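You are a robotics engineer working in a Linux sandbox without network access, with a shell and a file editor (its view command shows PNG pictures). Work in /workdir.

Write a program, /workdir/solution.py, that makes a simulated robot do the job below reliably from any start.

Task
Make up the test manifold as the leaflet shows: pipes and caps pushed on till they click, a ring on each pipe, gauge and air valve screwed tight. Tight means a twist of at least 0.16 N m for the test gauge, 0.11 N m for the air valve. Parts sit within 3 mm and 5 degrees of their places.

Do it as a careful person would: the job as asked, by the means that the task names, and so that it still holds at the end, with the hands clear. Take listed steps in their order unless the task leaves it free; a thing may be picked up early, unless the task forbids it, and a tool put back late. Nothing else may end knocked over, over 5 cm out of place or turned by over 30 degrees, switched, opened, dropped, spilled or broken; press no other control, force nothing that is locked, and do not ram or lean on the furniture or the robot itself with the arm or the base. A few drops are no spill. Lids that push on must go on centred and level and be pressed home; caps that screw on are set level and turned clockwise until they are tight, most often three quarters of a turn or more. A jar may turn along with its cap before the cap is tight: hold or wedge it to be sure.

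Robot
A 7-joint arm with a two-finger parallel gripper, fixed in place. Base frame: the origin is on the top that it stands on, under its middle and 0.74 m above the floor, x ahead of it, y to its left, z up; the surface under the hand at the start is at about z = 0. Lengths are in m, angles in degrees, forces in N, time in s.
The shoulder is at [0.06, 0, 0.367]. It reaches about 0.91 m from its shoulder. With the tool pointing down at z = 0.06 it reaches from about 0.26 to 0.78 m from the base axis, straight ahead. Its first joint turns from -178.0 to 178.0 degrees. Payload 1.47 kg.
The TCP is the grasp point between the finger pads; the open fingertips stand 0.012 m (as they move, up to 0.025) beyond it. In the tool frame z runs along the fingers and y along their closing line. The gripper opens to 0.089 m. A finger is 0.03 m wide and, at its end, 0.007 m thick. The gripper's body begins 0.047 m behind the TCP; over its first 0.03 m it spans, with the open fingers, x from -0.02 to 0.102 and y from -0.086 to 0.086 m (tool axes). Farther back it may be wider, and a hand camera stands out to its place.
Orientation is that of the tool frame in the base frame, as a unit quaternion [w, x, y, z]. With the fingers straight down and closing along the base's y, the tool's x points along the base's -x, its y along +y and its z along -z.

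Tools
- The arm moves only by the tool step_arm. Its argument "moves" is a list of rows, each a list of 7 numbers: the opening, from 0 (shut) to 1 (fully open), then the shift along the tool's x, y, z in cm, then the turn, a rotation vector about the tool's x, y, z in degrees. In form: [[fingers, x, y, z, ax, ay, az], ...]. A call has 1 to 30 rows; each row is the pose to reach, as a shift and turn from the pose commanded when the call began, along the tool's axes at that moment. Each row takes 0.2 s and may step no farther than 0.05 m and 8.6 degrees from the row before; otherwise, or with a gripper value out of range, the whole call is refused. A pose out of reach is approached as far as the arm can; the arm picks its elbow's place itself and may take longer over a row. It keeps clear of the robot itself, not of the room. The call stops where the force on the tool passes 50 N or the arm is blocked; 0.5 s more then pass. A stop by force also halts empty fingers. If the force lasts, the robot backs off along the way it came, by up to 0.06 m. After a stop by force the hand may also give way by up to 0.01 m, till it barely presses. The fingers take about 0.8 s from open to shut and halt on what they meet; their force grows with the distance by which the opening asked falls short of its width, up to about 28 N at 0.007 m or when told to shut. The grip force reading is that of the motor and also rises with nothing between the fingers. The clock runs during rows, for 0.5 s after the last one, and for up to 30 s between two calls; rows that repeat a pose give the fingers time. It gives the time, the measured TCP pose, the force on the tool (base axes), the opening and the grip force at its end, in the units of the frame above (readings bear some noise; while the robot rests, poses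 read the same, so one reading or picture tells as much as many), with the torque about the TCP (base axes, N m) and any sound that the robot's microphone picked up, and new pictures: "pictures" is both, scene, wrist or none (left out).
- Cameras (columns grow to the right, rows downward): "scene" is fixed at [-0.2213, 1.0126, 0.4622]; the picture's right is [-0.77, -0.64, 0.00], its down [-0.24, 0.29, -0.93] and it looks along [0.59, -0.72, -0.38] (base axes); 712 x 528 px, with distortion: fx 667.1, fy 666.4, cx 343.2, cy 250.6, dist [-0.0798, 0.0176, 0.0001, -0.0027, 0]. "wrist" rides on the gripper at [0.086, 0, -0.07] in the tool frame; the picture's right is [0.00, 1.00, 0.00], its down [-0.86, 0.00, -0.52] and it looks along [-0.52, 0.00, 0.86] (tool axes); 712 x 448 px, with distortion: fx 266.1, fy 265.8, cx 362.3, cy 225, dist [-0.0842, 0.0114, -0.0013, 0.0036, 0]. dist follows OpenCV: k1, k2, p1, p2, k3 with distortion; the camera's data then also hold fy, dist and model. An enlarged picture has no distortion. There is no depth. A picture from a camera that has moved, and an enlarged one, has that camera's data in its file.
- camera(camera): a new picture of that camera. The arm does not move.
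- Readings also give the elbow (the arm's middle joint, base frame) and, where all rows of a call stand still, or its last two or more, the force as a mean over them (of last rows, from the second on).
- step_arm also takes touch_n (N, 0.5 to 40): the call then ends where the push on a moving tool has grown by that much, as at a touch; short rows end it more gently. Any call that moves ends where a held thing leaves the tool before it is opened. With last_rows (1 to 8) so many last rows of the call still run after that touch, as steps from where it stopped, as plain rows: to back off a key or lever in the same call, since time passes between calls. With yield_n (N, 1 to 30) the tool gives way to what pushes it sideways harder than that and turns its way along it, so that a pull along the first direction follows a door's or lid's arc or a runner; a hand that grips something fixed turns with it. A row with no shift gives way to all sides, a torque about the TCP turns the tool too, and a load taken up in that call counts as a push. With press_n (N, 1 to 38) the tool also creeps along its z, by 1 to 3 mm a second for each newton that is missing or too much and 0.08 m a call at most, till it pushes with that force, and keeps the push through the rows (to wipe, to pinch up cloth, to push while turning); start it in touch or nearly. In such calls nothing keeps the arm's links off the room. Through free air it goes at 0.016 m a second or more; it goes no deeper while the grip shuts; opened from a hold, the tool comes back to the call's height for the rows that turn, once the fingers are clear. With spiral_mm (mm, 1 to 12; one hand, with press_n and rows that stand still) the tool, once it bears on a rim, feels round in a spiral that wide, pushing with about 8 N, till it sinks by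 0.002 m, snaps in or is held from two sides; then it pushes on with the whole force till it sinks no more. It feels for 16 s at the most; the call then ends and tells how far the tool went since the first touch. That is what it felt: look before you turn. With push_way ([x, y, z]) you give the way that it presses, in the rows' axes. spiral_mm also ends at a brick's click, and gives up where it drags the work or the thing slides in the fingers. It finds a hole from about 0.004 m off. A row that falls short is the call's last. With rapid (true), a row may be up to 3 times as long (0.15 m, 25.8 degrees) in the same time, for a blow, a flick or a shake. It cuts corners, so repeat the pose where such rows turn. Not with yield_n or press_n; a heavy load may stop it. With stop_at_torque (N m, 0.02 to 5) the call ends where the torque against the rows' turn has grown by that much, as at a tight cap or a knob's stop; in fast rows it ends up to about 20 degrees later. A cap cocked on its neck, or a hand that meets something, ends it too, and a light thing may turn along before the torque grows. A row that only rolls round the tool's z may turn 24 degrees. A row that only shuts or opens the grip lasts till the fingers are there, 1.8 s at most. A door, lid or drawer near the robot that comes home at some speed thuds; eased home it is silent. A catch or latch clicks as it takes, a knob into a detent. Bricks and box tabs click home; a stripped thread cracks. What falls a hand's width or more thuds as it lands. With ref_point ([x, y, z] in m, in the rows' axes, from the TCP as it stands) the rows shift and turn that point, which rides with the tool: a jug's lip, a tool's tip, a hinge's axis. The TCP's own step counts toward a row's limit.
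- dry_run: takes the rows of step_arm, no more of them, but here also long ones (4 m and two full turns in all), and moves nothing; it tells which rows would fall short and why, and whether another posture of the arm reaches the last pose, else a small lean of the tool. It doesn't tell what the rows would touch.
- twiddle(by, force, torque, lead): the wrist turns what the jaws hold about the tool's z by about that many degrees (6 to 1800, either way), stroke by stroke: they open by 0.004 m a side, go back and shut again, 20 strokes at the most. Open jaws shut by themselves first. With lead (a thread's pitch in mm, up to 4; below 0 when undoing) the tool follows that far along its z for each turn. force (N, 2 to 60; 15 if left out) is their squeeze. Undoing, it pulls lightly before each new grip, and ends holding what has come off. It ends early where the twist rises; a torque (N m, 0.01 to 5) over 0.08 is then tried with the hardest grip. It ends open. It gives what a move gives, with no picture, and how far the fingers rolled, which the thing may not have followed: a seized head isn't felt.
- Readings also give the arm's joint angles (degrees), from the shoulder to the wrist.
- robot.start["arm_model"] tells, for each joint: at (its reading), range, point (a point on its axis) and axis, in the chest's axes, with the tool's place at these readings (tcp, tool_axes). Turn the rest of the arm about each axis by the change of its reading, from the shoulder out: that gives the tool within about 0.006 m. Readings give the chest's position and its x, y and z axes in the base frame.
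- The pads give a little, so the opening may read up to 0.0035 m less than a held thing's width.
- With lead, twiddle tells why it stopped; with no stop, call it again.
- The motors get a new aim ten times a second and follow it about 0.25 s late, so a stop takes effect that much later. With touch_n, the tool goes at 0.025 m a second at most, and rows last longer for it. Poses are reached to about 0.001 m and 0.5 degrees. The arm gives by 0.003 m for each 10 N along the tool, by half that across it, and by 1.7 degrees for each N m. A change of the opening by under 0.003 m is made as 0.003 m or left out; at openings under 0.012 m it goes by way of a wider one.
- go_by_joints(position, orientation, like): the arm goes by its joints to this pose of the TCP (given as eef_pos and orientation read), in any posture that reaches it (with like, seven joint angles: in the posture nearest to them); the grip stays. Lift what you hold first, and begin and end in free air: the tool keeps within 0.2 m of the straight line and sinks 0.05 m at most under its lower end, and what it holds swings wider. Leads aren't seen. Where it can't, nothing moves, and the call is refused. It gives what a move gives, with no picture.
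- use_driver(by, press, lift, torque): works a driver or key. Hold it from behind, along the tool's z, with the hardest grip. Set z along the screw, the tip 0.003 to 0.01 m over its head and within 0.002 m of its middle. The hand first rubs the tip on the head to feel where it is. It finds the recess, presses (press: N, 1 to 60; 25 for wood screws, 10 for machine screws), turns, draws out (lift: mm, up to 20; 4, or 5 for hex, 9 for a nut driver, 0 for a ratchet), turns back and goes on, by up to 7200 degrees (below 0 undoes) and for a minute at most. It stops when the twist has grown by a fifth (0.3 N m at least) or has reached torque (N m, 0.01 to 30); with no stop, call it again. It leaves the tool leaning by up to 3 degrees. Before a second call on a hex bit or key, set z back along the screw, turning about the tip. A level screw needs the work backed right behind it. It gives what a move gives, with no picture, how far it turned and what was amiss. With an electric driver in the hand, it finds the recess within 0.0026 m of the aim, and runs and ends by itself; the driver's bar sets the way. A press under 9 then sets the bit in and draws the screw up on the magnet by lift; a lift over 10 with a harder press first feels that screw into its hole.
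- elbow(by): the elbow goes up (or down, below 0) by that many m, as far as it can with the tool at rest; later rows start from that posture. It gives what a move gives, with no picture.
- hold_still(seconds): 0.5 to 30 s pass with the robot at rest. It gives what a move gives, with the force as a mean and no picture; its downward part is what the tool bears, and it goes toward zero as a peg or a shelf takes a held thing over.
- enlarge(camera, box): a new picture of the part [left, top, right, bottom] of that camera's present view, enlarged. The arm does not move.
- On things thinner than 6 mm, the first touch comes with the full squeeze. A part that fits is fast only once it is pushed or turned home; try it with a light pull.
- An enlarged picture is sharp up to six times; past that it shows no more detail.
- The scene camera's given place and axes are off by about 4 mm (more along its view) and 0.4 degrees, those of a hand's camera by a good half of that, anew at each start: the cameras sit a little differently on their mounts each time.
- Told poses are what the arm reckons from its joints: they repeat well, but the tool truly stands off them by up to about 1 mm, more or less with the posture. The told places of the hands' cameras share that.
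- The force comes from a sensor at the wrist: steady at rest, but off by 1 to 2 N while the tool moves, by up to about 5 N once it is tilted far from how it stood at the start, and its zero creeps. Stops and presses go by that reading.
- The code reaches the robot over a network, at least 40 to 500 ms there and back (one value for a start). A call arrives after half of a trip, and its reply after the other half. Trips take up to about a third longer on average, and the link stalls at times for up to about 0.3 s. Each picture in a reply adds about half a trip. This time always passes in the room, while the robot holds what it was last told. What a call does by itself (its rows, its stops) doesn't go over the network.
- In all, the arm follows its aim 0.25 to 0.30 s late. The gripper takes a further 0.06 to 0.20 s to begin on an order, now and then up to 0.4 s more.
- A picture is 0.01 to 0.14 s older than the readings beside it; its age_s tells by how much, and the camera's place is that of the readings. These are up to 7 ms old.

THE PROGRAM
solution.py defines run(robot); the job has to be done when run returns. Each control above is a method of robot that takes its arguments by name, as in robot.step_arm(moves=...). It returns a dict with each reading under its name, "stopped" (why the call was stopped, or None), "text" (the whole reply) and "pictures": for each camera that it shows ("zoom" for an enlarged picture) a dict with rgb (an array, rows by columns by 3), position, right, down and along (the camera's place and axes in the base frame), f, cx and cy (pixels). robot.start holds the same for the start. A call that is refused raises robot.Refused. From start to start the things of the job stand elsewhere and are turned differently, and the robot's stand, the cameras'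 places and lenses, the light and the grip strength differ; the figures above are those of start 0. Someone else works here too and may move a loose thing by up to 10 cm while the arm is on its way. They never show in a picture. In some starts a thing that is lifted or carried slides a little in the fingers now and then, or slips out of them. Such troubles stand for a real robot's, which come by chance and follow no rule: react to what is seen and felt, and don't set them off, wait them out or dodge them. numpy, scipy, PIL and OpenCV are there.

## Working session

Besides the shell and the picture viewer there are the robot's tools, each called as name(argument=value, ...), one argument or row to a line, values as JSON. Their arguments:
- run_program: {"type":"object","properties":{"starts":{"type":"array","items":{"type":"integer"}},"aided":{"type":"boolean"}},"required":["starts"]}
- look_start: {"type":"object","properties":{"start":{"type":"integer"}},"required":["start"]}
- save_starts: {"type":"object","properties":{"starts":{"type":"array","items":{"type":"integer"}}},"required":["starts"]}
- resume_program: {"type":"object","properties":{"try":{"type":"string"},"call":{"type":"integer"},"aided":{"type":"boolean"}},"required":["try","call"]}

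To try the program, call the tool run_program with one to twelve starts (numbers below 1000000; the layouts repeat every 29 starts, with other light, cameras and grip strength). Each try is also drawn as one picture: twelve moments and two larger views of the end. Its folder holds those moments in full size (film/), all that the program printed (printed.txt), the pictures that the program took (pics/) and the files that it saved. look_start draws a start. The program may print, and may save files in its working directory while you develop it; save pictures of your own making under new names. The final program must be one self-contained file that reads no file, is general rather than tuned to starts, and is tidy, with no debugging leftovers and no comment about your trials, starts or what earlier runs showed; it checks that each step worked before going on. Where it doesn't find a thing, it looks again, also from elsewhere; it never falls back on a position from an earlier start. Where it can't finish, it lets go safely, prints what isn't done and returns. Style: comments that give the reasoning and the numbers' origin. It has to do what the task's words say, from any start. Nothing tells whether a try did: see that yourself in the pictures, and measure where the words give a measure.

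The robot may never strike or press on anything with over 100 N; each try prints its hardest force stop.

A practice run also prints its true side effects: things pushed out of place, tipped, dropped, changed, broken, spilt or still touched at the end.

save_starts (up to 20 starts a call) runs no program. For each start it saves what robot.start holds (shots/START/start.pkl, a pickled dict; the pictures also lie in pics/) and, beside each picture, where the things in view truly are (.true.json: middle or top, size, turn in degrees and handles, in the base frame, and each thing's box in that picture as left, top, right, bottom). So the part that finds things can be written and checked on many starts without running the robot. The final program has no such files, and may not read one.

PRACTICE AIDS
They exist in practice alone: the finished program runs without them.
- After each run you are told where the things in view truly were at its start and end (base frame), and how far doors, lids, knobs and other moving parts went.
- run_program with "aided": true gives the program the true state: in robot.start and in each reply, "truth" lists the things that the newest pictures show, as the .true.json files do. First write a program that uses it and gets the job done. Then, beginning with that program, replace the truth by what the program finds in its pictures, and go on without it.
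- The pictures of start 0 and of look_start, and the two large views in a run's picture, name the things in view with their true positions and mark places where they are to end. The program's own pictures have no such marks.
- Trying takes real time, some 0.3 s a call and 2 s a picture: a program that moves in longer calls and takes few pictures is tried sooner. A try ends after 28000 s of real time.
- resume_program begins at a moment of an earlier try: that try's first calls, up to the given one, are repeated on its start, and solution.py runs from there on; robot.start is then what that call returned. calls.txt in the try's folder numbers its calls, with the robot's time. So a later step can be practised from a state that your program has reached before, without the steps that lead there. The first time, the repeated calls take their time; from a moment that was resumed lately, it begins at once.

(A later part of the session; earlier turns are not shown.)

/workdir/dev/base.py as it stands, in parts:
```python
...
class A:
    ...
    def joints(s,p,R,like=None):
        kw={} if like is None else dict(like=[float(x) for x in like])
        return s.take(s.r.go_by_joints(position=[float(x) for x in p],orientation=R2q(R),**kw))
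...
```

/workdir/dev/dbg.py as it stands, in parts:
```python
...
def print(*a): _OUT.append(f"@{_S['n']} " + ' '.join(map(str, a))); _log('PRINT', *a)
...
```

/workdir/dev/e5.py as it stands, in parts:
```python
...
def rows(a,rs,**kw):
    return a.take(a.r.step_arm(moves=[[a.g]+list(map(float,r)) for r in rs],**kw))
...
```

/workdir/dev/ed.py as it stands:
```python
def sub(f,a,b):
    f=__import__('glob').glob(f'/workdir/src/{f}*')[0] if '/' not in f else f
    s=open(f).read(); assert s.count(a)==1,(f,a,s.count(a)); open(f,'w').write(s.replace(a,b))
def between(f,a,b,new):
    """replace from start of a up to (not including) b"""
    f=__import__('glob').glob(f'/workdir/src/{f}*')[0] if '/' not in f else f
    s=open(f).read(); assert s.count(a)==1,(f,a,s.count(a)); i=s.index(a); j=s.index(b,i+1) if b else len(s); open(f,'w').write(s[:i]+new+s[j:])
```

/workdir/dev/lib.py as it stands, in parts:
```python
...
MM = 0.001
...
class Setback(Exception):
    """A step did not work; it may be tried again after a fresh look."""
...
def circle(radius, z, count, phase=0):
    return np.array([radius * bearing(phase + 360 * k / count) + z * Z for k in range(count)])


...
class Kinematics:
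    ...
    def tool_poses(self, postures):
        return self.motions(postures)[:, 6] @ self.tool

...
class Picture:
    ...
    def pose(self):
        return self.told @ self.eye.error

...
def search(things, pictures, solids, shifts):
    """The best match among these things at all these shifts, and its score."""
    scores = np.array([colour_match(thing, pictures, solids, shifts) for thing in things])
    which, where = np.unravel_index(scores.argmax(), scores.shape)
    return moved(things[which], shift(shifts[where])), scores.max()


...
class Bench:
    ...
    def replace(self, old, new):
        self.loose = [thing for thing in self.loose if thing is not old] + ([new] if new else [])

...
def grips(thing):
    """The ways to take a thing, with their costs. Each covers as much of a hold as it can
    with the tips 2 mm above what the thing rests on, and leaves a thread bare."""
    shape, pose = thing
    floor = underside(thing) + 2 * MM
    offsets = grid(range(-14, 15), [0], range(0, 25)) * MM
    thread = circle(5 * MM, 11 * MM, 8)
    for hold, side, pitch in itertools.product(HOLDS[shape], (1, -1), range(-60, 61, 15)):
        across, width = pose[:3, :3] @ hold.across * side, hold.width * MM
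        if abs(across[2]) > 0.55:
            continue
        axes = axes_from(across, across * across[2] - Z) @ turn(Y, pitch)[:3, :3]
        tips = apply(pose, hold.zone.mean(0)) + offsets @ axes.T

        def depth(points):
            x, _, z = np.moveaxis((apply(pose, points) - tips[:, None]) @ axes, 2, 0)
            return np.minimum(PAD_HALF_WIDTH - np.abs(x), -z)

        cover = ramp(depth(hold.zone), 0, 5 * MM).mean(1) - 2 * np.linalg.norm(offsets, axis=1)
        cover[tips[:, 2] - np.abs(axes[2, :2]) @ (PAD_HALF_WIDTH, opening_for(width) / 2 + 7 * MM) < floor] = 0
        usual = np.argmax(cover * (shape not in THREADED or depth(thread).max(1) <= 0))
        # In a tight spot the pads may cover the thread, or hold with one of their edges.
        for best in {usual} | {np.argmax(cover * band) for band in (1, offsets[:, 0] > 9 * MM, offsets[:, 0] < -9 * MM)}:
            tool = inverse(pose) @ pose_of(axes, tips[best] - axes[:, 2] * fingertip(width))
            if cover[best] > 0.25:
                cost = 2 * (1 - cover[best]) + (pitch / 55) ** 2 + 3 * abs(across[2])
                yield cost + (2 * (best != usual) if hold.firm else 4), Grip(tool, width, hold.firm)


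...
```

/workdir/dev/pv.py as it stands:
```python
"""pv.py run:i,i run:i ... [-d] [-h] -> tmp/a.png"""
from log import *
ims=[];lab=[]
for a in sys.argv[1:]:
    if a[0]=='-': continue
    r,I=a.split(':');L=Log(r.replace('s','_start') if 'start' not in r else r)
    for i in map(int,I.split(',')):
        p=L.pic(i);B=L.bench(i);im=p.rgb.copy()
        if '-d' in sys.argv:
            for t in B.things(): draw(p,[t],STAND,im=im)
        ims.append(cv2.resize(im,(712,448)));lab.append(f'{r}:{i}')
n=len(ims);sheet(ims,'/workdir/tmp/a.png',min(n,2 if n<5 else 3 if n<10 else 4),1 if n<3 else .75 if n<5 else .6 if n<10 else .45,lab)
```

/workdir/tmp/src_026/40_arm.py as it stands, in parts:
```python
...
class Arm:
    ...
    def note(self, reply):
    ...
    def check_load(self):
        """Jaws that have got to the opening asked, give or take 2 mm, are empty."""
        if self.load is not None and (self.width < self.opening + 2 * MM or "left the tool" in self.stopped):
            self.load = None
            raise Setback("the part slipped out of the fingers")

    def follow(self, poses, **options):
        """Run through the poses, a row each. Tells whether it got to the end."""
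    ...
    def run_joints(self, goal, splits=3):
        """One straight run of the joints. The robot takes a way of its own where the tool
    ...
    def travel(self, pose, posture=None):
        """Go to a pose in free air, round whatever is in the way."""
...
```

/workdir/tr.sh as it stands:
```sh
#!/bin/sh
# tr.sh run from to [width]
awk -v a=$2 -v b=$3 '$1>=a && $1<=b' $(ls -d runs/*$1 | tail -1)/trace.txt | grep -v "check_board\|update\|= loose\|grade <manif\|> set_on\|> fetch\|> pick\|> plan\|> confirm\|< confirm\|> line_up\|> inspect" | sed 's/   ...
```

```bash
cd /workdir && export OMP_NUM_THREADS=1 OPENBLAS_NUM_THREADS=1; ./tr.sh 026_start6 0 22 150 | head -44; grep "pic " runs/026_start8/trace.txt | awk '$1>=2264 && $1<=2272'; cd dev;  timeout 200 python pv.py 026s6:1,2,3,4,5 026s8:311 -d
```

```text
0 > explore
1 . 3r [ 1. -3.4 0. ] [442.6 135.3 359.8] F [ 0.4 -0.3 -0.2] Tz -0.01 w 88.9 
1 > find_board
1 > sees_board [531.3 166.7 0. ] 0.500 0.560
1 > look [531.3 166.7 0. ] 0.500 0.560
2 . J[21 6 -2 86 0 85 0] [546.4 171. 477.6] F [-0.5 -0.1 0.5] Tz 0.0 w 88.9 
3 . 2r [ 1. -0.01 -0. ] [546.2 171.1 477.6] F [-0.4 -0.2 0.4] Tz 0.0 w 88.9 
4 . pic 0 [112, 0, 611, 314]
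4 < sees_board True
4 > survey
4 > look [557.8 289.9 -0. ] 0.240 0.480 5 -149.778
5 . J[27 18 4 84 -1 76 1] [559.4 290.6 398.4] F [-0.1 0.4 0.2] Tz 0.0 w 88.9 
6 . 2r [ 1. -0.01 -0. ] [559.3 290.4 398.4] F [-0.5 0. 0.2] Tz 0.01 w 88.9 
7 . pic 1 [161, 0, 565, 254]
7 > look [324.9 56.1 -0. ] 0.240 0.480 5 -168.023
8 . J[ 12 -44 0 142 0 79 0] [326.1 55.5 398.5] F [ 0. -0.4 0. ] Tz 0.01 w 88.9 
9 . 2r [ 1. -0. -0.] [326.5 55.9 398.8] F [-0.1 -0.3 -0. ] Tz 0.01 w 88.9 
10 . pic 2 [163, 0, 562, 251]
10 > look [ 92. -177.7 -0. ] 0.240 0.480 5 100.205
11 . J[ 11 -18 0 90 0 105 0] [402.5 71.7 598.9] F [ 0.1 -0.5 -0.1] Tz 0.01 w 88.9 
12 . J[-93 -19 9 90 3 105 -4] [ 120.7 -344.9 598.3] F [0.5 0. 0.2] Tz -0.01 w 88.9 
13 . J[-88 -65 5 151 4 91 -6] [ 92.2 -179.3 398.1] F [ 0.3 -0.5 0.1] Tz 0.0 w 88.9 
14 . 2r [ 1. -0. 0.01] [ 92.1 -179.3 398.4] F [ 0. -0.6 0.1] Tz 0.0 w 88.9 
15 . pic 3 [161, 0, 563, 253]
15 > look [ 318.7 -403.6 -0. ] 0.240 0.480 5 122.666
15 REFUSED go_by_joints it found no way there; nothing moved
15 REFUSED go_by_joints it found no way there; nothing moved
15 REFUSED go_by_joints it found no way there; nothing moved
15 REFUSED go_by_joints it found no way there; nothing moved
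15 ! look a joint move was refused: it found no way there; nothing moved
15 > look [ 551.6 -169.8 -0. ] 0.240 0.480 5 160.959
15 REFUSED go_by_joints it found no way there; nothing moved
15 REFUSED go_by_joints it found no way there; nothing moved
15 REFUSED go_by_joints it found no way there; nothing moved
15 REFUSED go_by_joints it found no way there; nothing moved
15 ! look a joint move was refused: it found no way there; nothing moved
15 > look [784.5 64. -0. ] 0.240 0.480 5 -174.942
16 . J[-88 -40 5 120 3 97 -4] [ 106.9 -262.5 518.7] F [ 0.4 -0.4 -0.5] Tz -0.01 w 88.9 
17 . J[-40 -12 1 107 1 75 -2] [ 417.1 -284. 485.7] F [ 0.1 -0.8 0.1] Tz 0.01 w 88.9 
18 . J[ 5 15 0 94 0 53 0] [683.1 52.5 385. ] F [ 0.2 -0.6 1.1] Tz 0.03 w 88.9 
19 . 2r [ 1. -0. -0.] [683.7 54.8 385.1] F [ 0.2 -0.7 1.1] Tz 0.03 w 88.9 
20 . pic 4 [148, 0, 575, 269]
20 < survey list
20 > calibrate list
2266 3843.4    . pic 315 [228, 34, 501, 206]
2272 3853.9    . pic 316 [227, 57, 498, 228]
```

View /workdir/tmp/a.png

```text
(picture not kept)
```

```bash
cd /workdir && cat src/40_arm.py
```

```text
# ---------------------------------------------------------------- moving

class Arm:
    """Straight moves and collision-checked joint moves.

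    Rows count from the commanded pose, which the arm meets only to 0.5 mm or so.
    That pose is kept here as `aim`, so that such errors do not add up.
    """

    def __init__(self, robot, obstacles):
        self.robot = robot
        self.obstacles = obstacles          # a function that gives the present solids
        self.kin = Kinematics(robot.start)
        self.load = None                    # balls round a held part, in the tool frame
        self.clicked = False
        self.note(robot.start)
        self.aim = self.pose
        self.opening = min(self.width, FULL_OPENING)

    def note(self, reply):
        w, x, y, z = reply["orientation"]
        self.pose = pose_of(Rotation.from_quat([x, y, z, w]).as_matrix(), reply["eef_pos"])
        self.posture = np.radians(reply["joint angles"])
        self.width = reply["grip_width"]
        self.force = np.array(reply.get("mean force", reply["contact_force"]), float)
        self.torque = np.array(reply["wrist_torque"], float)
        self.stopped = reply["stopped"] or ("out of reach" if "out of reach" in reply["text"] else "")
        self.clicked |= any(sound in str(reply.get("heard")) for sound in ("snap", "click"))

    def check_load(self):
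        """Jaws that have got to the opening asked, give or take 2 mm, are empty."""
        if self.load is not None and (self.width < self.opening + 2 * MM or "left the tool" in self.stopped):
            self.load = None
            raise Setback("the part slipped out of the fingers")

    def follow(self, poses, **options):
        """Run through the poses, a row each. Tells whether it got to the end."""
        for first in range(0, len(poses), 30):
            batch = poses[first:first + 30]
            steps = inverse(self.aim) @ np.array(batch)
            turns = Rotation.from_matrix(steps[:, :3, :3]).as_rotvec(degrees=True)
            rows = np.c_[np.full(len(batch), self.opening / FULL_OPENING), steps[:, :3, 3] * 100, turns]
            try:
                self.note(self.robot.step_arm(moves=rows.tolist(), **options))
            except self.robot.Refused as refusal:
                raise Setback(f"a move was refused: {refusal}") from None
            # A stop moves the commanded pose; that shows at the latest when the arm is free again.
            astray = np.linalg.norm((self.pose - batch[-1])[:3, 3]) > 1.5 * MM and np.linalg.norm(self.force) < 3
            self.aim = self.pose if self.stopped or "press_n" in options or astray else batch[-1]
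            self.check_load()
            if self.stopped:
                return False
        return True

    def line(self, goal, speed=0.1, settle=1, **options):
        """Go straight to the goal at `speed` m/s (a row takes 0.2 s), then rest for some rows."""
        way = goal[:3, 3] - self.aim[:3, 3]
        twist = Rotation.from_matrix(goal[:3, :3] @ self.aim[:3, :3].T).as_rotvec()
        count = int(max(np.linalg.norm(way) / (0.2 * speed), np.linalg.norm(twist) / np.radians(6))) + 1
        poses = [pose_of(Rotation.from_rotvec(twist * part).as_matrix() @ self.aim[:3, :3],
                         self.aim[:3, 3] + way * part) for part in np.arange(1, count + 1) / count]
        return self.follow(poses + [goal] * settle, **options)

    def nudge(self, by, **options):
        return self.line(shift(by) @ self.aim, **options)

    def rest(self, rows=3):
        self.follow([self.aim] * rows)

    def jaws(self, opening):
        self.load, self.opening = None, min(opening, FULL_OPENING)
        self.rest(2)

    def squeeze(self, width):
        """Grips with full force, and tells whether a thing of about this width is held (the pads
        give by up to 3.5 mm). Jaws told to shut would flick a slipping part away."""
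        self.jaws(width - 8 * MM)
        return abs(self.width - width) < 4.5 * MM

    # -- planning

    def clearance(self, postures, solids=None):
        """For each posture, the least gap of the links, the hand and its load to anything."""
        solids = self.obstacles() if solids is None else solids
        poses = self.kin.tool_poses(postures)
        gaps = [self.link_clearance(postures, solids),
                *hand_clearance(solids, poses, max(self.opening, self.width))]
        if self.load is not None:
            centres = apply(poses, self.load[:, :3])
            gaps.append((np.minimum(distance_to(solids, centres), centres[..., 2]) - self.load[:, 3]).min(1))
        return np.min(gaps, axis=0)

    def link_clearance(self, postures, solids):
        """The links' gap to the solids, the bench and the robot itself. The upper arm
        (the first four balls) starts inside the column and is too high to meet anything."""
        centres, radius = self.kin.link_centres(postures), self.kin.ball_radius
        room = (np.minimum(distance_to(solids, centres), centres[..., 2]) - radius)[:, 4:].min(1)
        camera = apply(self.kin.tool_poses(postures), [CAMERA])
        own = (np.linalg.norm(centres - camera, axis=2) - radius)[:, :-3].min(1) - 0.025
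        # With the upper arm twisted, the 0.4 m forearm cannot fold up all the way.
        fold = 0.4 * (np.radians((50, 167)) - np.abs(postures[:, 2:4])).max(1)
        return np.min([room, own, fold], axis=0)

    def posture_for(self, poses, prefer=None):
        """The best posture at the first pose from which straight moves reach the
        others, with its cost; None if there is none."""
        seeds = np.vstack([self.posture, self.kin.seeds(poses[0])])
        solids = self.obstacles()
        first, cost = None, np.zeros(len(seeds))
        for pose in poses:
            postures, good = self.kin.solve(np.broadcast_to(pose, (len(seeds), 4, 4)), seeds)
            good &= self.link_clearance(postures, solids) > 5 * MM
            first = postures if first is None else first
            spare = np.minimum(postures - self.kin.low, self.kin.high - postures).min(1)
            cost += 4 * np.maximum(0, 0.35 - spare) / len(poses)
            first, seeds, cost = first[good], postures[good], cost[good]
            if not len(seeds):
                return None
        # Best with the elbow up, the wrist not rolled over, and little way to go.
        cost += 0.3 * np.abs(first[:, 2]) + 0.25 * np.abs(first[:, 4]) + 1.5 * (np.abs(first[:, 4]) > 2)
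        cost += 0.25 * np.abs(first - self.posture).max(1)
        # The robot refuses some joint moves that end within 20 mm of its stand and column.
        gap = np.minimum(self.link_clearance(first, STAND), hand_clearance(STAND, poses[0][None], self.opening)[0])
        cost += 2.5 * ramp(gap, 25 * MM, 10 * MM)
        if prefer is not None:
            cost += prefer(first)
        return first[np.argmin(cost)], float(cost.min())

    def raised(self, posture, height):
        """The posture after a lift by this much, or as near to that as the arm gets."""
        pose = self.kin.tool_poses(posture[None])[0]
        outward = (pose[:3, 3] - self.kin.shoulder) * (1, 1, 0)
        # The arm rises best 0.35 to 0.6 m from its column, so a high lift heads there.
        aside = unit(outward) * np.clip(np.linalg.norm(outward), 0.35, 0.6) - outward
        way = height * Z + aside * ramp(height, 0.04, 0.2)
        for part in (0.25, 0.5, 0.75, 1):
            found, reached = self.kin.solve((shift(way * part) @ pose)[None], posture[None])
            if not reached[0]:
                break
            posture = found[0]
        return posture

    def stopovers(self, ends):
        """Postures worth passing through: above the two ends, then scattered between those."""
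        above = [[self.raised(end, height) for end in ends] for height in (0.06, 0.12, 0.2, 0.3)]
        yield from itertools.chain(*above)
        scatter = np.random.default_rng(0)
        for spread in np.linspace(0.1, 0.8, 400):
            a, b = above[scatter.integers(len(above))]
            posture = np.clip(a + scatter.random(7) * (b - a) + scatter.normal(0, spread, 7),
                              self.kin.low + 0.1, self.kin.high - 0.1)
            if self.kin.tool_poses(posture[None])[0, 2, 3] < 0.65:       # the room overhead is not known
                yield posture

    def route(self, goal):
        """Postures that lead to the goal by clear, straight runs of the joints. A tree of
        such runs grows from each end, until one stopover belongs to both."""
        solids, ends = self.obstacles(), np.array([self.posture, goal])
        end_gaps, end_places = self.clearance(ends, solids), self.kin.tool_poses(ends)[:, :3, 3]

        def clear(a, b):
            """20 mm on the way, half of that near the ends, or less where an end is tighter."""
            postures = np.linspace(a, b, int(np.abs(b - a).max() / np.radians(2)) + 2)
            away = np.linalg.norm(self.kin.tool_poses(postures)[:, None, :3, 3] - end_places, axis=2)
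            wanted = (np.minimum(end_gaps - 3 * MM, 10 * MM) + 0.15 * np.maximum(0, away - 0.06)).min(1)
            return (self.clearance(postures, solids) >= np.minimum(wanted, 20 * MM)).all()

        if clear(*ends):
            return [goal]
        trees = [[[end]] for end in ends]
        for stop in filter(lambda posture: clear(posture, posture), self.stopovers(ends)):
            joined = []
            for tree in trees:
                nearest = sorted(tree[1:], key=lambda path: np.linalg.norm(path[-1] - stop))[:3]
                path = next((path for path in tree[:1] + sorted(nearest, key=len) if clear(path[-1], stop)), None)
                if path:
                    tree.append(path + [stop])
                    joined.append(path)
            if len(joined) == 2:
                return joined[0][1:] + [stop] + joined[1][::-1]
        raise Setback("there is no clear way for the arm")

    def run_joints(self, goal, splits=3):
        """One straight run of the joints. The robot takes a way of its own where the tool
        would sag or stray, so such a run, like a refused one, is made in halves."""
        start = self.posture
        if np.abs(goal - start).max() < 0.005:
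            return
        poses = self.kin.tool_poses(np.linspace(start, goal, 12))
        places = poses[:, :3, 3]
        sag = min(places[0, 2], places[-1, 2]) - places[:, 2].min()
        stray = np.linalg.norm(places - np.linspace(places[0], places[-1], 12), axis=1).max()
        if (sag < 0.03 and stray < 0.12) or not splits:
            x, y, z, w = Rotation.from_matrix(poses[-1, :3, :3]).as_quat().tolist()
            try:
                self.note(self.robot.go_by_joints(position=places[-1].tolist(), orientation=[w, x, y, z],
                                                  like=np.degrees(goal).tolist()))
            except self.robot.Refused as refusal:
                if not splits:
                    raise Setback(f"a joint move was refused: {refusal}") from None
            else:
                self.aim = self.pose if self.stopped else poses[-1]
                self.check_load()
                if self.stopped:
                    raise Setback(f"a joint move ended early: {self.stopped}")
                return
        self.run_joints((start + goal) / 2, splits - 1)
        self.run_joints(goal, splits - 1)

    def travel(self, pose, posture=None):
        """Go to a pose in free air, round whatever is in the way."""
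        if posture is None:
            found = self.posture_for([pose])
            if found is None:
                raise Setback("a pose is out of reach")
            posture = found[0]
        for stop in self.route(posture):
            self.run_joints(stop)
        self.line(pose)
```

```bash
cd /workdir && for r in runs/021_* runs/023_* runs/025_* runs/026_*; do [ -f $r/trace.txt ] && echo $r $(grep -c REFUSED $r/trace.txt) $(grep "! .*refused" $r/trace.txt | awk '{print $1":"$4}' | uniq | tr '\n' ' '); done; cat src/30_world.py; export OMP_NUM_THREADS=1 OPENBLAS_NUM_THREADS=1; cd dev; timeout 200 python pv.py 026s8:315,316 -d
```

```text
runs/021_start13 5 604:pick 604:fetch
runs/021_start14 10 537:pick 537:fetch 591:pick 591:fetch
runs/021_start15 0
runs/021_start17 1
runs/023_start48 9 480:pick 480:fetch 555:pick 555:fetch
runs/023_start49 0
runs/023_start50 1
runs/023_start51 4
runs/023_start52 17 433:pick 433:fetch 509:pick 509:fetch 710:pick 710:fetch 831:pick 831:fetch
runs/023_start53 3
runs/023_start54 0
runs/023_start55 1
runs/023_start56 11 419:look 493:look
runs/023_start57 0
runs/025_start0 0
runs/025_start1 3 156:set_on 321:set_on
runs/025_start2 16 957:look
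runs/025_start4 13 94:look
runs/026_start10 5 909:look
runs/026_start6 19 15:look 944:look
runs/026_start8 14
# ---------------------------------------------------------------- keeping clear

# A box or, with a radius, a cylinder about the z of its pose.
Solid = namedtuple("Solid", "pose half radius")


def block(xs, ys, zs):
    limits = np.array([xs, ys, zs]) * MM
    return Solid(shift(limits.mean(1)), np.ptp(limits, axis=1) / 2, 0.0)


def post(x, y, diameter, zs):
    r = diameter / 2
    return block((x - r, x + r), (y - r, y + r), zs)._replace(radius=r * MM)


def placed(pose, solids):
    return [solid._replace(pose=pose @ solid.pose) for solid in solids]


def distance_to(solids, points, horizon=0.15):
    """Each point's distance from the nearest solid, up to the horizon; negative inside."""
    flat = points.reshape(-1, 3).astype(np.float32)
    nearest = np.full(len(flat), horizon, np.float32)
    low, high = flat.min(0, initial=np.inf) - horizon, flat.max(0, initial=-np.inf) + horizon
    for pose, half, radius in solids:
        extent = np.abs(pose[:3, :3]) @ half
        if (pose[:3, 3] + extent < low).any() or (pose[:3, 3] - extent > high).any():
            continue
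        local = pose[:3, :3].T.astype(np.float32) @ (flat - pose[:3, 3].astype(np.float32)).T
        dx, dy, dz = np.abs(local) - (half - (radius, radius, 0)).astype(np.float32)[:, None]
        side = np.hypot(np.maximum(dx, 0), np.maximum(dy, 0)) + np.minimum(np.maximum(dx, dy), 0) - radius
        away = np.hypot(np.maximum(side, 0), np.maximum(dz, 0)) + np.minimum(np.maximum(side, dz), 0)
        nearest = np.minimum(nearest, away)
    return nearest.reshape(points.shape[:-1])


def crossings(solids, starts, end, grow=-0.3 * MM):
    """Which solids (rows) lie across the straight lines from the starts to the end. Unless
    told otherwise they are shrunk a little, so that a point on a surface is not hidden by it."""
    if not solids:
        return np.zeros((0, len(starts)), bool)
    poses, halves, radii = map(np.array, zip(*solids))
    to_solid = poses[:, :3, 3] - end
    off_line = (to_solid ** 2).sum(1)[:, None] - (to_solid @ unit(starts - end).T) ** 2
    crossed = off_line < ((halves + grow) ** 2).sum(1)[:, None]
    solid, line = np.nonzero(crossed)
    start, way = (np.einsum("ni,nij->nj", v, poses[solid, :3, :3])
                  for v in (starts[line] - poses[solid, :3, 3], end - starts[line]))
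    limits = (np.multiply.outer((-1, 1), np.maximum(halves[solid] + grow, 0)) - start) / (way + 1e-12)
    enter, leave = np.maximum(limits.min(0).max(1), 0), np.minimum(limits.max(0).min(1), 1)
    nearest = np.clip(-(start * way)[:, :2].sum(1) / ((way ** 2)[:, :2].sum(1) + 1e-12), enter, leave)
    off_axis = np.linalg.norm((start + nearest[:, None] * way)[:, :2], axis=1)
    crossed[solid, line] = (enter < leave) & ((off_axis < radii[solid] + grow) | (radii[solid] == 0))
    return crossed


def hand_solids(opening):
    """The pads, their links and the gripper's body, as they block the hand camera's view."""
    inner, tip = opening / MM / 2, fingertip(opening) / MM + 1
    finger = [block((-17, 17), (inner - 0.5, inner + 15), (tip - 46, tip)),
              block((-17, 17), (inner + 5, inner + 55), (tip - 90, tip - 36))]
    return finger + placed(turn(Z, 180), finger) + [block((-22, 31), (-52, 52), (-100, -46))]


def hand_clearance(solids, poses, opening):
    """For each tool pose, the hand's gap to the solids and its height over the bench."""
    balls = hand_balls(round(opening / MM))
    centres = apply(poses, balls[:, :3])
    return ((distance_to(solids, centres, 0.05) - balls[:, 3]).min(-1),
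            (centres[..., 2] - balls[:, 3]).min(-1))


# The robot's own stand: foot, plate, pole, and the arm's column up to the shoulder.
STAND = [post(0, 0, 210, (0, 60)), block((-145, 135), (-122, 222), (58, 101)),
         post(-100, 180, 90, (100, 1200)), post(60, 0, 130, (100, 280)),
         post(60, 0, 200, (280, 430))]
```

View /workdir/tmp/a.png

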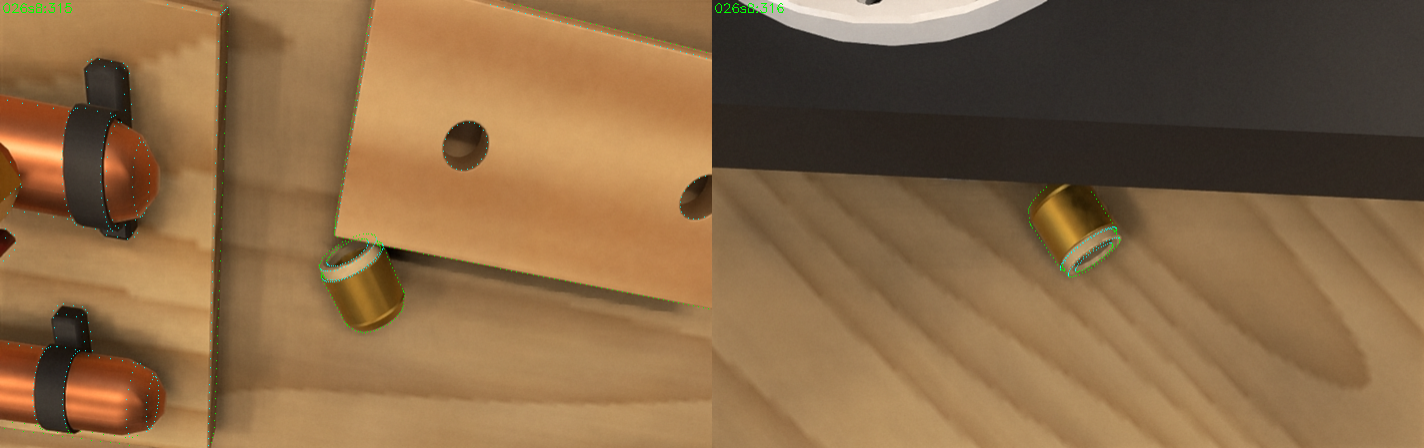

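```bash
cd /workdir && export OMP_NUM_THREADS=1 OPENBLAS_NUM_THREADS=1; PYTHONPATH=dev python - <<'E'
from ed import *
sub('70','''        for best in {usual} | {np.argmax(cover * band) for band in (1, offsets[:, 0] > 9 * MM, offsets[:, 0] < -9 * MM)}:
''','''        for best in {usual, np.argmax(cover), *np.argmax(cover * edgewise, axis=1)}:
''')
sub('70','''    thread = circle(5 * MM, 11 * MM, 8)
''','''    edgewise = np.isclose(offsets[:, 0], np.c_[[-14, -10, 10, 14]] * MM)
    thread = circle(5 * MM, 11 * MM, 8)
''')
between('40','    def run_joints(','    def travel(','''    def run_joints(self, goal, splits=3):
        """One straight run of the joints. The robot takes a way of its own where the tool
        would sag or stray, so such a run, like a refused one, is made in halves. Near its
        own stand it may refuse even the shortest piece, which is then made in rows."""
        start = self.posture
        if np.abs(goal - start).max() < 0.005:
            return
        poses = self.kin.tool_poses(np.linspace(start, goal, 12))
        places = poses[:, :3, 3]
        sag = min(places[0, 2], places[-1, 2]) - places[:, 2].min()
        stray = np.linalg.norm(places - np.linspace(places[0], places[-1], 12), axis=1).max()
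        if (sag < 0.03 and stray < 0.12 or not splits) and self.go_by_joints(poses[-1], goal):
            return
        if splits:
            self.run_joints((start + goal) / 2, splits - 1)
            self.run_joints(goal, splits - 1)
        elif not self.follow(poses):
            raise Setback(f"a move ended early: {self.stopped}")

    def go_by_joints(self, pose, posture):
        """Tells whether the robot took the order."""
        x, y, z, w = Rotation.from_matrix(pose[:3, :3]).as_quat().tolist()
        try:
            self.note(self.robot.go_by_joints(position=pose[:3, 3].tolist(), orientation=[w, x, y, z],
                                              like=np.degrees(posture).tolist()))
        except self.robot.Refused:
            return False
        self.aim = self.pose if self.stopped else pose
        self.check_load()
        if self.stopped:
            raise Setback(f"a joint move ended early: {self.stopped}")
        return True

''')
E
./build.sh dev/dbg.py; grep -n "def travel" -B3 -A12 src/40_arm.py | tail -18; cd dev; time timeout 500 python pl.py 026s8:315:12 2>&1 | tail -4; cd ..; for x in "025_start1 150 157" "025_start2 950 958" "025_start4 90 95" "026_start10 905 910" "026_start6 940 945" "023_start52 428 434" "023_start52 705 711"; do echo $x; ./tr.sh $x 100 | grep -B1 -A1 REFUSED | grep -v "REFUSED\|^--" | head -4; done
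```

```text
213-            raise Setback(f"a joint move ended early: {self.stopped}")
214-        return True
215-
216:    def travel(self, pose, posture=None):
217-        """Go to a pose in free air, round whatever is in the way."""
218-        if posture is None:
219-            found = self.posture_for([pose])
220-            if found is None:
221-                raise Setback("a pose is out of reach")
222-            posture = found[0]
223-        for stop in self.route(posture):
224-            self.run_joints(stop)
225-        self.line(pose)
226-
227-
026s8:315:12 cost 4.72 True [ 283. -154.   33.] [-0.26  0.04 -0.97] -9 [-31.   3.  -0. 157. -10.  34. -14.] 0.12 gaps [44. 36.] [69.] [44.]
  straight [44. 44. 44. 44. 44. 41. 40. 39. 38. 37. 37. 36.]
  route 1
025_start1 150 157
156 . 2r [ 0.5 -0.4 -0. ] [ 557.8 -148.6 175.2] F [ 0.7 -0.1 -0.9] Tz 0.03 w 52.2 SHORT
156 ! set_on a move was refused: row 1 steps farther than a row can; nothing moved
025_start2 950 958
956 . J[ -55 -12 -51 115 -66 83 -123] [-285. -355. 476.1] F [ 0.1 -1.2 0.3] Tz -0.11 w 28.0 
957 . J[ -80 -18 -51 122 -30 87 -129] [-261.3 -189.7 361.6] F [ 0.1 -0.9 -0.2] Tz 0.01 w 28.0 
957 ! look a joint move was refused: it found no way there; nothing moved
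025_start4 90 95
90 . J[-10 -46 -12 107 40 101 100] [293.1 44.4 705.1] F [-0.8 0.8 -0.4] Tz -0.14 w 64.4 
91 . J[ -9 -62 -14 101 37 88 94] [197.6 9. 831. ] F [-1.1 1. -0.3] Tz -0.19 w 64.4 
92 . J[ -9 -70 -16 98 36 81 92] [118.1 -9.6 885.1] F [-1.3 0.6 -0.2] Tz -0.16 w 64.4 
93 . J[ -8 -78 -16 95 34 74 90] [ 19.8 -28.3 923.9] F [-0.9 1.1 -0.4] Tz -0.22 w 64.4 
026_start10 905 910
907 . J[-127 14 -49 122 -113 10 -47] [-526.3 -68.8 295.8] F [-0.7 -0.7 0.7] Tz -0.13 w 32.0 
908 . J[-122 -2 -52 119 -96 54 -61] [-527.1 99. 484. ] F [-1.3 -0.2 0.8] Tz -0.17 w 32.0 
909 . J[-122 -10 -50 118 -88 77 -67] [-450.9 182.4 527.2] F [-1.1 -0.6 0.4] Tz -0.19 w 32.0 
909 ! look a joint move was refused: it found no way there; nothing moved
026_start6 940 945
942 > look [113.6 -43.6 -0. ] 0.180 0.360 25 380.902
943 . J[ -36 -25 -58 154 7 74 -148] [ 137. -187. 224.3] F [-1.3 0. 2.7] Tz -0.07 w 0.0 
944 . J[ -42 -22 -81 150 0 77 -153] [ 21.4 -188.1 202.9] F [-0.4 -0.5 3.1] Tz 0.04 w 0.0 
944 ! look a joint move was refused: it found no way there; nothing moved
023_start52 428 434
432 . J[ 25 31 60 106 86 113 -70] [-29.9 457.4 609.2] F [ 1. -0.1 -0.3] Tz -0.05 w 31.8 
433 . J[ 24 30 62 102 77 142 -86] [ 4.1 323.9 644.1] F [ 0.9 -0.2 -0.8] Tz -0.12 w 31.8 
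433 ! pick a joint move was refused: it found no way there; nothing moved
023_start52 705 711
709 . J[-52 -26 32 160 47 38 20] [388.7 -97.2 223.9] F [1. 0. 0.5] Tz 0.0 w 36.7 
710 . J[-61 -32 66 165 56 32 37] [360.3 -42.9 163.1] F [1.6 0.6 0.2] Tz -0.02 w 36.7 
710 ! pick a joint move was refused: it found no way there; nothing moved
real	0m2.864s
user	0m2.463s
sys	0m0.259s
```

```bash
cd /workdir && export OMP_NUM_THREADS=1 OPENBLAS_NUM_THREADS=1; cat src/20_kin.py | sed -n 1,133p; cat > tmp/r19.py <<'E'
import re,glob,numpy as np
for f in sorted(glob.glob('runs/02[136]_*/trace.txt')):
    ctx='';out=[];prev=None
    for l in open(f):
        if m:=re.search(r'> (look|pick|insert|put_down|screw|press_home) ',l): ctx=m[1]
        if m:=re.search(r'^ *(\d+).*\. J\[(.*?)\].*?\[(.*?)\]',l):
            q=np.array(m[2].split(),float);p=np.array(m[3].split(),float);az=np.degrees(np.arctan2(p[1],p[0]-60))
            if p[0]<-150 or p[2]>660 or abs((q[0]-az+180)%360-180)>100: out.append(f"{m[1]}{ctx[:4]}{p.round(-1).astype(int)//10}".replace(' ',','))
    print(f[5:16],len(out),' '.join(out[:5]))
E
python tmp/r19.py | sed 's/,,*/,/g; s/\[,/[/g'
```

```text
# ---------------------------------------------------------------- the robot's shape

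FULL_OPENING = 0.0888
PAD_HALF_WIDTH = 15 * MM
LENS, CAMERA = (0.086, 0, -0.07), (0.09, 0, -0.085)     # in the tool frame: eye point, housing's middle


def fingertip(opening):
    """How far the tips stand beyond the TCP: 12 mm when open (data sheet), then
    farther as they swing on 55 mm links that are parallel at an 18 mm opening."""
    return np.sqrt(0.055 ** 2 - (opening / 2 - 9 * MM) ** 2) - 30 * MM


def box_skin(xs, ys, zs, spacing):
    """Points all over the faces of a box, given by its limits."""
    ticks = [np.linspace(a, b, int(np.ceil(abs(b - a) / spacing)) + 1) for a, b in (xs, ys, zs)]
    points = grid(*ticks)
    return points[((points == points.min(0)) | (points == points.max(0))).any(1)]


@lru_cache(maxsize=None)
def hand_balls(opening_mm):
    """The hand as balls (x, y, z, radius) in the tool frame. The pads are exact; the
    farther a piece is from them, the more it is padded."""
    inner, tip = opening_mm / 2, fingertip(opening_mm * MM) / MM
    openings = (0, 21, 53, 89)
    knuckle = (0, np.interp(opening_mm, openings, (51, 62, 74, 86)),
               np.interp(opening_mm, openings, (-41, -43, -52, -69)))
    joint = (0, inner + 32, tip - 62)
    link = np.linspace((0, inner + 15, tip - 43), joint, 4)
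    pad = np.vstack([box_skin((-15, 15), (inner, inner + 7), (tip - 44, tip), 7.5),
                     grid((-8, 0, 8), [inner + 14], np.linspace(tip - 44, tip - 11, 5))])
    links = np.vstack([link - 12 * X, link, link + 12 * X, np.linspace(joint, knuckle, 4),
                       np.linspace(knuckle, (0, 50, -90), 5)])
    body = []
    for z, back, front in zip(np.linspace(-50, -150, 8), np.linspace(-19, -35, 8),
                              np.linspace(27, 35, 8)):
        layer = box_skin((back, front), (-48, 48), (z, z), 12)
        rim = (np.abs(layer[:, 1]) > 47) | (layer[:, 0] < back + 1) | (layer[:, 0] > front - 1)
        body.append(layer[rim] if body else layer)
    fittings = np.vstack([box_skin((-55, -35), (-16, 16), (-120, -83), 20),
                          grid([0], (-11, 0, 11), [0]).repeat(4, 0)
                          + np.tile([(75, 0, -81), (96, 0, -68), (108, 0, -87), (86, 0, -101)], (3, 1)),
                          np.linspace((40, 0, -124), (78, 0, -96), 4)])
    mirror = (1, -1, 1)
    pieces = [(pad, 0), (pad * mirror, 0), (links, 4), (links * mirror, 4),
              (np.vstack(body), 5), (fittings, 6)]
    return np.vstack([np.c_[points, np.full(len(points), r)] for points, r in pieces]) * MM


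class Kinematics:
    """The arm as robot.start["arm_model"] tells it. Postures come in stacks (n x 7)."""

    def __init__(self, start):
        model = start["arm_model"]
        chest = pose_of(np.array(start["chest axes"]).T, start["chest position"])
        self.at = np.radians(model["at"])
        self.low, self.high = np.radians(model["range"]).T
        self.low[3] = np.radians(22)        # straight moves count the arm as stretched at 24
        self.high[5] = np.radians(140)      # bent farther, the hand may meet the forearm
        self.axes = unit(np.array(model["axis"]) @ chest[:3, :3].T)
        self.points = apply(chest, model["point"])
        self.tool = chest @ pose_of(np.array(model["tool_axes"]).T, model["tcp"])
        self.shoulder = self.points[0]
        self.cross = np.array([np.cross(np.eye(3), axis) for axis in self.axes])

        # Balls along the links: (the joint that they ride behind, centre, radius).
        _, shoulder, upper, elbow, wrist, _, flange = self.points
        forearm = wrist - self.axes[4] * ((wrist - elbow) @ self.axes[4])
        knuckle = flange - self.axes[6] * ((flange - wrist) @ self.axes[6])
        balls = [(2, p, 0.065) for p in np.linspace(shoulder, upper, 5)[1:]]
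        balls += [(3, elbow, 0.08)]
        balls += [(3, p, 0.055) for p in np.linspace(forearm, wrist, 7)]
        balls += [(5, knuckle, 0.055), (5, (knuckle + flange) / 2, 0.048), (5, flange, 0.048)]
        self.ball_joint, self.ball_centre, self.ball_radius = map(np.array, zip(*balls))

    def motions(self, postures):
        """How each link has moved from the model's posture (n x 7 x 4 x 4)."""
        angle = (postures - self.at)[..., None, None]
        each = np.zeros(postures.shape + (4, 4))
        axes = np.eye(3) + np.sin(angle) * self.cross + (1 - np.cos(angle)) * (self.cross @ self.cross)
        each[..., :3, :3] = axes
        each[..., :3, 3] = self.points - (axes @ self.points[..., None])[..., 0]
        each[..., 3, 3] = 1
        for joint in range(1, 7):
            each[:, joint] = each[:, joint - 1] @ each[:, joint]
        return each

    def tool_poses(self, postures):
        return self.motions(postures)[:, 6] @ self.tool

    def link_centres(self, postures):
        moved = self.motions(postures)[:, self.ball_joint]
        return (moved[..., :3, :3] @ self.ball_centre[..., None])[..., 0] + moved[..., :3, 3]

    def solve(self, poses, seeds, spare=6, rounds=40):
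        """Damped least squares from the seeds, keeping `spare` degrees off the joint
        limits. Gives the postures and which of them reach their pose."""
        postures = np.array(seeds, float)
        low, high = self.low + np.radians(spare), self.high - np.radians(spare)
        busy = np.arange(len(postures))
        for _ in range(rounds):
            moved = self.motions(postures[busy])
            tool = moved[:, 6] @ self.tool
            twist = Rotation.from_matrix(poses[busy, :3, :3] @ np.swapaxes(tool[:, :3, :3], 1, 2))
            # A radian counts as 0.3 m, about the hand's length.
            error = np.hstack([poses[busy, :3, 3] - tool[:, :3, 3], 0.3 * twist.as_rotvec()])
            off = np.linalg.norm(error, axis=1) > 0.3 * MM
            busy, moved, tool, error = busy[off], moved[off], tool[off], error[off]
            if not len(busy):
                break
            axes = (moved[..., :3, :3] @ self.axes[..., None])[..., 0]
            points = (moved[..., :3, :3] @ self.points[..., None])[..., 0] + moved[..., :3, 3]
            rates = np.concatenate([np.cross(axes, tool[:, None, :3, 3] - points), 0.3 * axes], 2)
            normal = np.swapaxes(rates, 1, 2) @ rates + 3e-4 * np.eye(6)
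            step = (rates @ np.linalg.solve(normal, error[..., None]))[..., 0]
            step /= np.maximum(1, np.abs(step).max(1, keepdims=True) / 0.4)
            postures[busy] = np.clip(postures[busy] + step, low, high)
        reached = np.ones(len(postures), bool)
        reached[busy] = False
        return postures, reached

    def seeds(self, pose):
        """Postures to solve a pose from: the elbow up or to a side, the wrist any way round."""
        azimuth = heading(apply(pose, -0.25 * Z) - self.shoulder)
        seeds = np.radians([(azimuth - side, 0, side, 125, roll, bend, 0) for side in (0, -50, 50)
                            for roll, bend in ((0, 55), (-80, 55), (80, 55), (-140, -45), (140, -45))])
        x_axis = np.swapaxes(self.tool_poses(seeds)[:, :3, :3], 1, 2) @ pose[:3, 0]
        seeds[:, 6] = np.arctan2(x_axis[:, 1], x_axis[:, 0])
        other_way = seeds[np.abs(seeds[:, 6]) > 2.2] * (1, 1, 1, 1, 1, 1, -1)
        return np.clip(np.vstack([seeds, other_way]), self.low, self.high)


021_start13 2 148pick[13,46,22] 156inse[13,46,30]
021_start14 0 
021_start15 0 
021_start17 1 416inse[58,-30,67]
023_start48 0 
023_start49 1 127look[20,11,18]
023_start50 0 
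023_start51 0 
023_start52 0 
023_start53 1 214look[38,-8,23]
023_start54 0 
023_start55 0 
023_start56 73 163inse[25,41,33] 325look[20,19,72] 326look[16,8,81] 327look[-9,-4,71] 332look[-40,12,52]
023_start57 1 406look[25,14,26]
026_start10 9 788look[24,5,18] 867inse[17,34,22] 906look[-32,-12,14] 907look[-53,-7,30] 908look[-53,10,48]
026_start6/ 11 946look[23,4,70] 947look[-13,2,81] 948look[-22,-39,64] 949look[-27,-11,59] 958look[38,-8,67]
026_start8/ 5 514inse[39,30,23] 681inse[39,29,23] 861inse[39,29,23] 1031inse[39,29,23] 1199inse[39,29,23]
```

```bash
cd /workdir && export OMP_NUM_THREADS=1 OPENBLAS_NUM_THREADS=1; PYTHONPATH=dev python - <<'E'
from ed import *
sub('40','''            if self.kin.tool_poses(posture[None])[0, 2, 3] < 0.65:       # the room overhead is not known
''','''            x, _, z = self.kin.tool_poses(posture[None])[0, :3, 3]
            if x > -0.15 and z < 0.65:      # the room behind the robot and overhead is not known
''')
E
./build.sh dev/dbg.py; cat src/00_head.py src/10_geom.py; awk 'length>120 {print FILENAME": "FNR": "length}' src/*.py; ./two.sh dev/dry.py 3 16 | cut -c1-200 | tail -12
```

```text
"""Make up the test manifold: gauge, air valve, red pipes, blue pipes, rings, caps.

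That is the leaflet's order. The hand camera surveys the bench; each part is
measured from close by, taken with a grip that is planned together with its
fitting, measured again in the fingers, fitted by feel, and then checked.

Lengths are in m, forces in N and angles in degrees, except joint vectors (rad).
A pose is a 4 x 4 matrix in the base frame. Sizes of the parts, the board and the
hand are measured off enlarged pictures, unless the data sheet is named.
"""
import contextlib
import heapq
import itertools
from collections import namedtuple
from functools import cached_property, lru_cache

import cv2
import numpy as np
from scipy.spatial.transform import Rotation
from scipy.stats import qmc

MM = 0.001
X, Y, Z = np.eye(3)


class Setback(Exception):
    """A step did not work; it may be tried again after a fresh look."""


# ---------------------------------------------------------------- geometry

def unit(v):
    v = np.asarray(v, float)
    return v / np.maximum(np.linalg.norm(v, axis=-1, keepdims=True), 1e-12)


def pose_of(axes=None, position=(0, 0, 0)):
    pose = np.eye(4)
    if axes is not None:
        pose[:3, :3] = axes
    pose[:3, 3] = position
    return pose


def shift(by):
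    return pose_of(position=by)


def turn(axis, degrees, about=(0, 0, 0)):
    """The motion that turns about a line through the point `about`."""
    axes = Rotation.from_rotvec(unit(axis) * np.radians(degrees)).as_matrix()
    return pose_of(axes, np.asarray(about) - axes @ about)


def motion(twist):
    """The motion given by a rotation vector (rad) and a shift."""
    return pose_of(Rotation.from_rotvec(twist[:3]).as_matrix(), twist[3:])


def axes_from(y, z):
    """Right-handed axes with this z, and y as near to the given one as can be."""
    z = unit(z)
    x = unit(np.cross(y, z))
    return np.stack([x, np.cross(z, x), z], axis=1)


def swing(a, b, about=(0, 0, 0)):
    """The least turn that brings direction a onto direction b."""
    axis = np.cross(a, b)
    if np.linalg.norm(axis) < 1e-9:
        axis = np.cross(a, X if abs(a[0]) < 0.9 else Y)
    return turn(axis, angle_between(a, b), about)


def inverse(pose):
    return np.linalg.inv(pose)


def apply(pose, points):
    """Points carried by a pose, or by each of a stack of poses."""
    offset = pose[:3, 3] if pose.ndim == 2 else pose[:, None, :3, 3]
    return np.asarray(points) @ np.swapaxes(pose[..., :3, :3], -1, -2) + offset


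def angle_between(a, b):
    return float(np.degrees(np.arccos(np.clip(unit(a) @ unit(b), -1, 1))))


def heading(v):
    return float(np.degrees(np.arctan2(v[1], v[0])))


def bearing(degrees):
    return np.array([np.cos(np.radians(degrees)), np.sin(np.radians(degrees)), 0])


def leaning(azimuth, pitch):
    """Tool axes with the fingers down, swung by `pitch` toward the azimuth, which is
    also the way that the hand camera faces. The closing line stays level."""
    pitch = np.radians(pitch)
    return axes_from(bearing(azimuth + 90), np.sin(pitch) * bearing(azimuth) - np.cos(pitch) * Z)


def wrap(degrees, period=360):
    return (degrees + period / 2) % period - period / 2


def flat_distance(a, b):
    return float(np.hypot(a[0] - b[0], a[1] - b[1]))


def circle(radius, z, count, phase=0):
    return np.array([radius * bearing(phase + 360 * k / count) + z * Z for k in range(count)])


def grid(xs, ys, zs):
    return np.array(list(itertools.product(xs, ys, zs)), float)


src/70_plan.py: 165: 122
src/90_job.py: 9: 122
3 57s 100 joint moves
16 40s 92 joint moves
```

```bash
cd /workdir && rm -rf tmp/src_027 && cp -r src tmp/src_027; tail -5 solution.py | cut -c1-80
```

```text
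    try: _run(_Robot(robot))
    except Exception: print(_tb.format_exc()[-900:])
    finally:
        open('trace.txt', 'w').write('\n'.join(_T)); _pk.dump(_P, open('log.pkl'
        _bi.print('\n'.join(_OUT)[-1500:]); _bi.print(f"calls {_S['n']} pics {le
```

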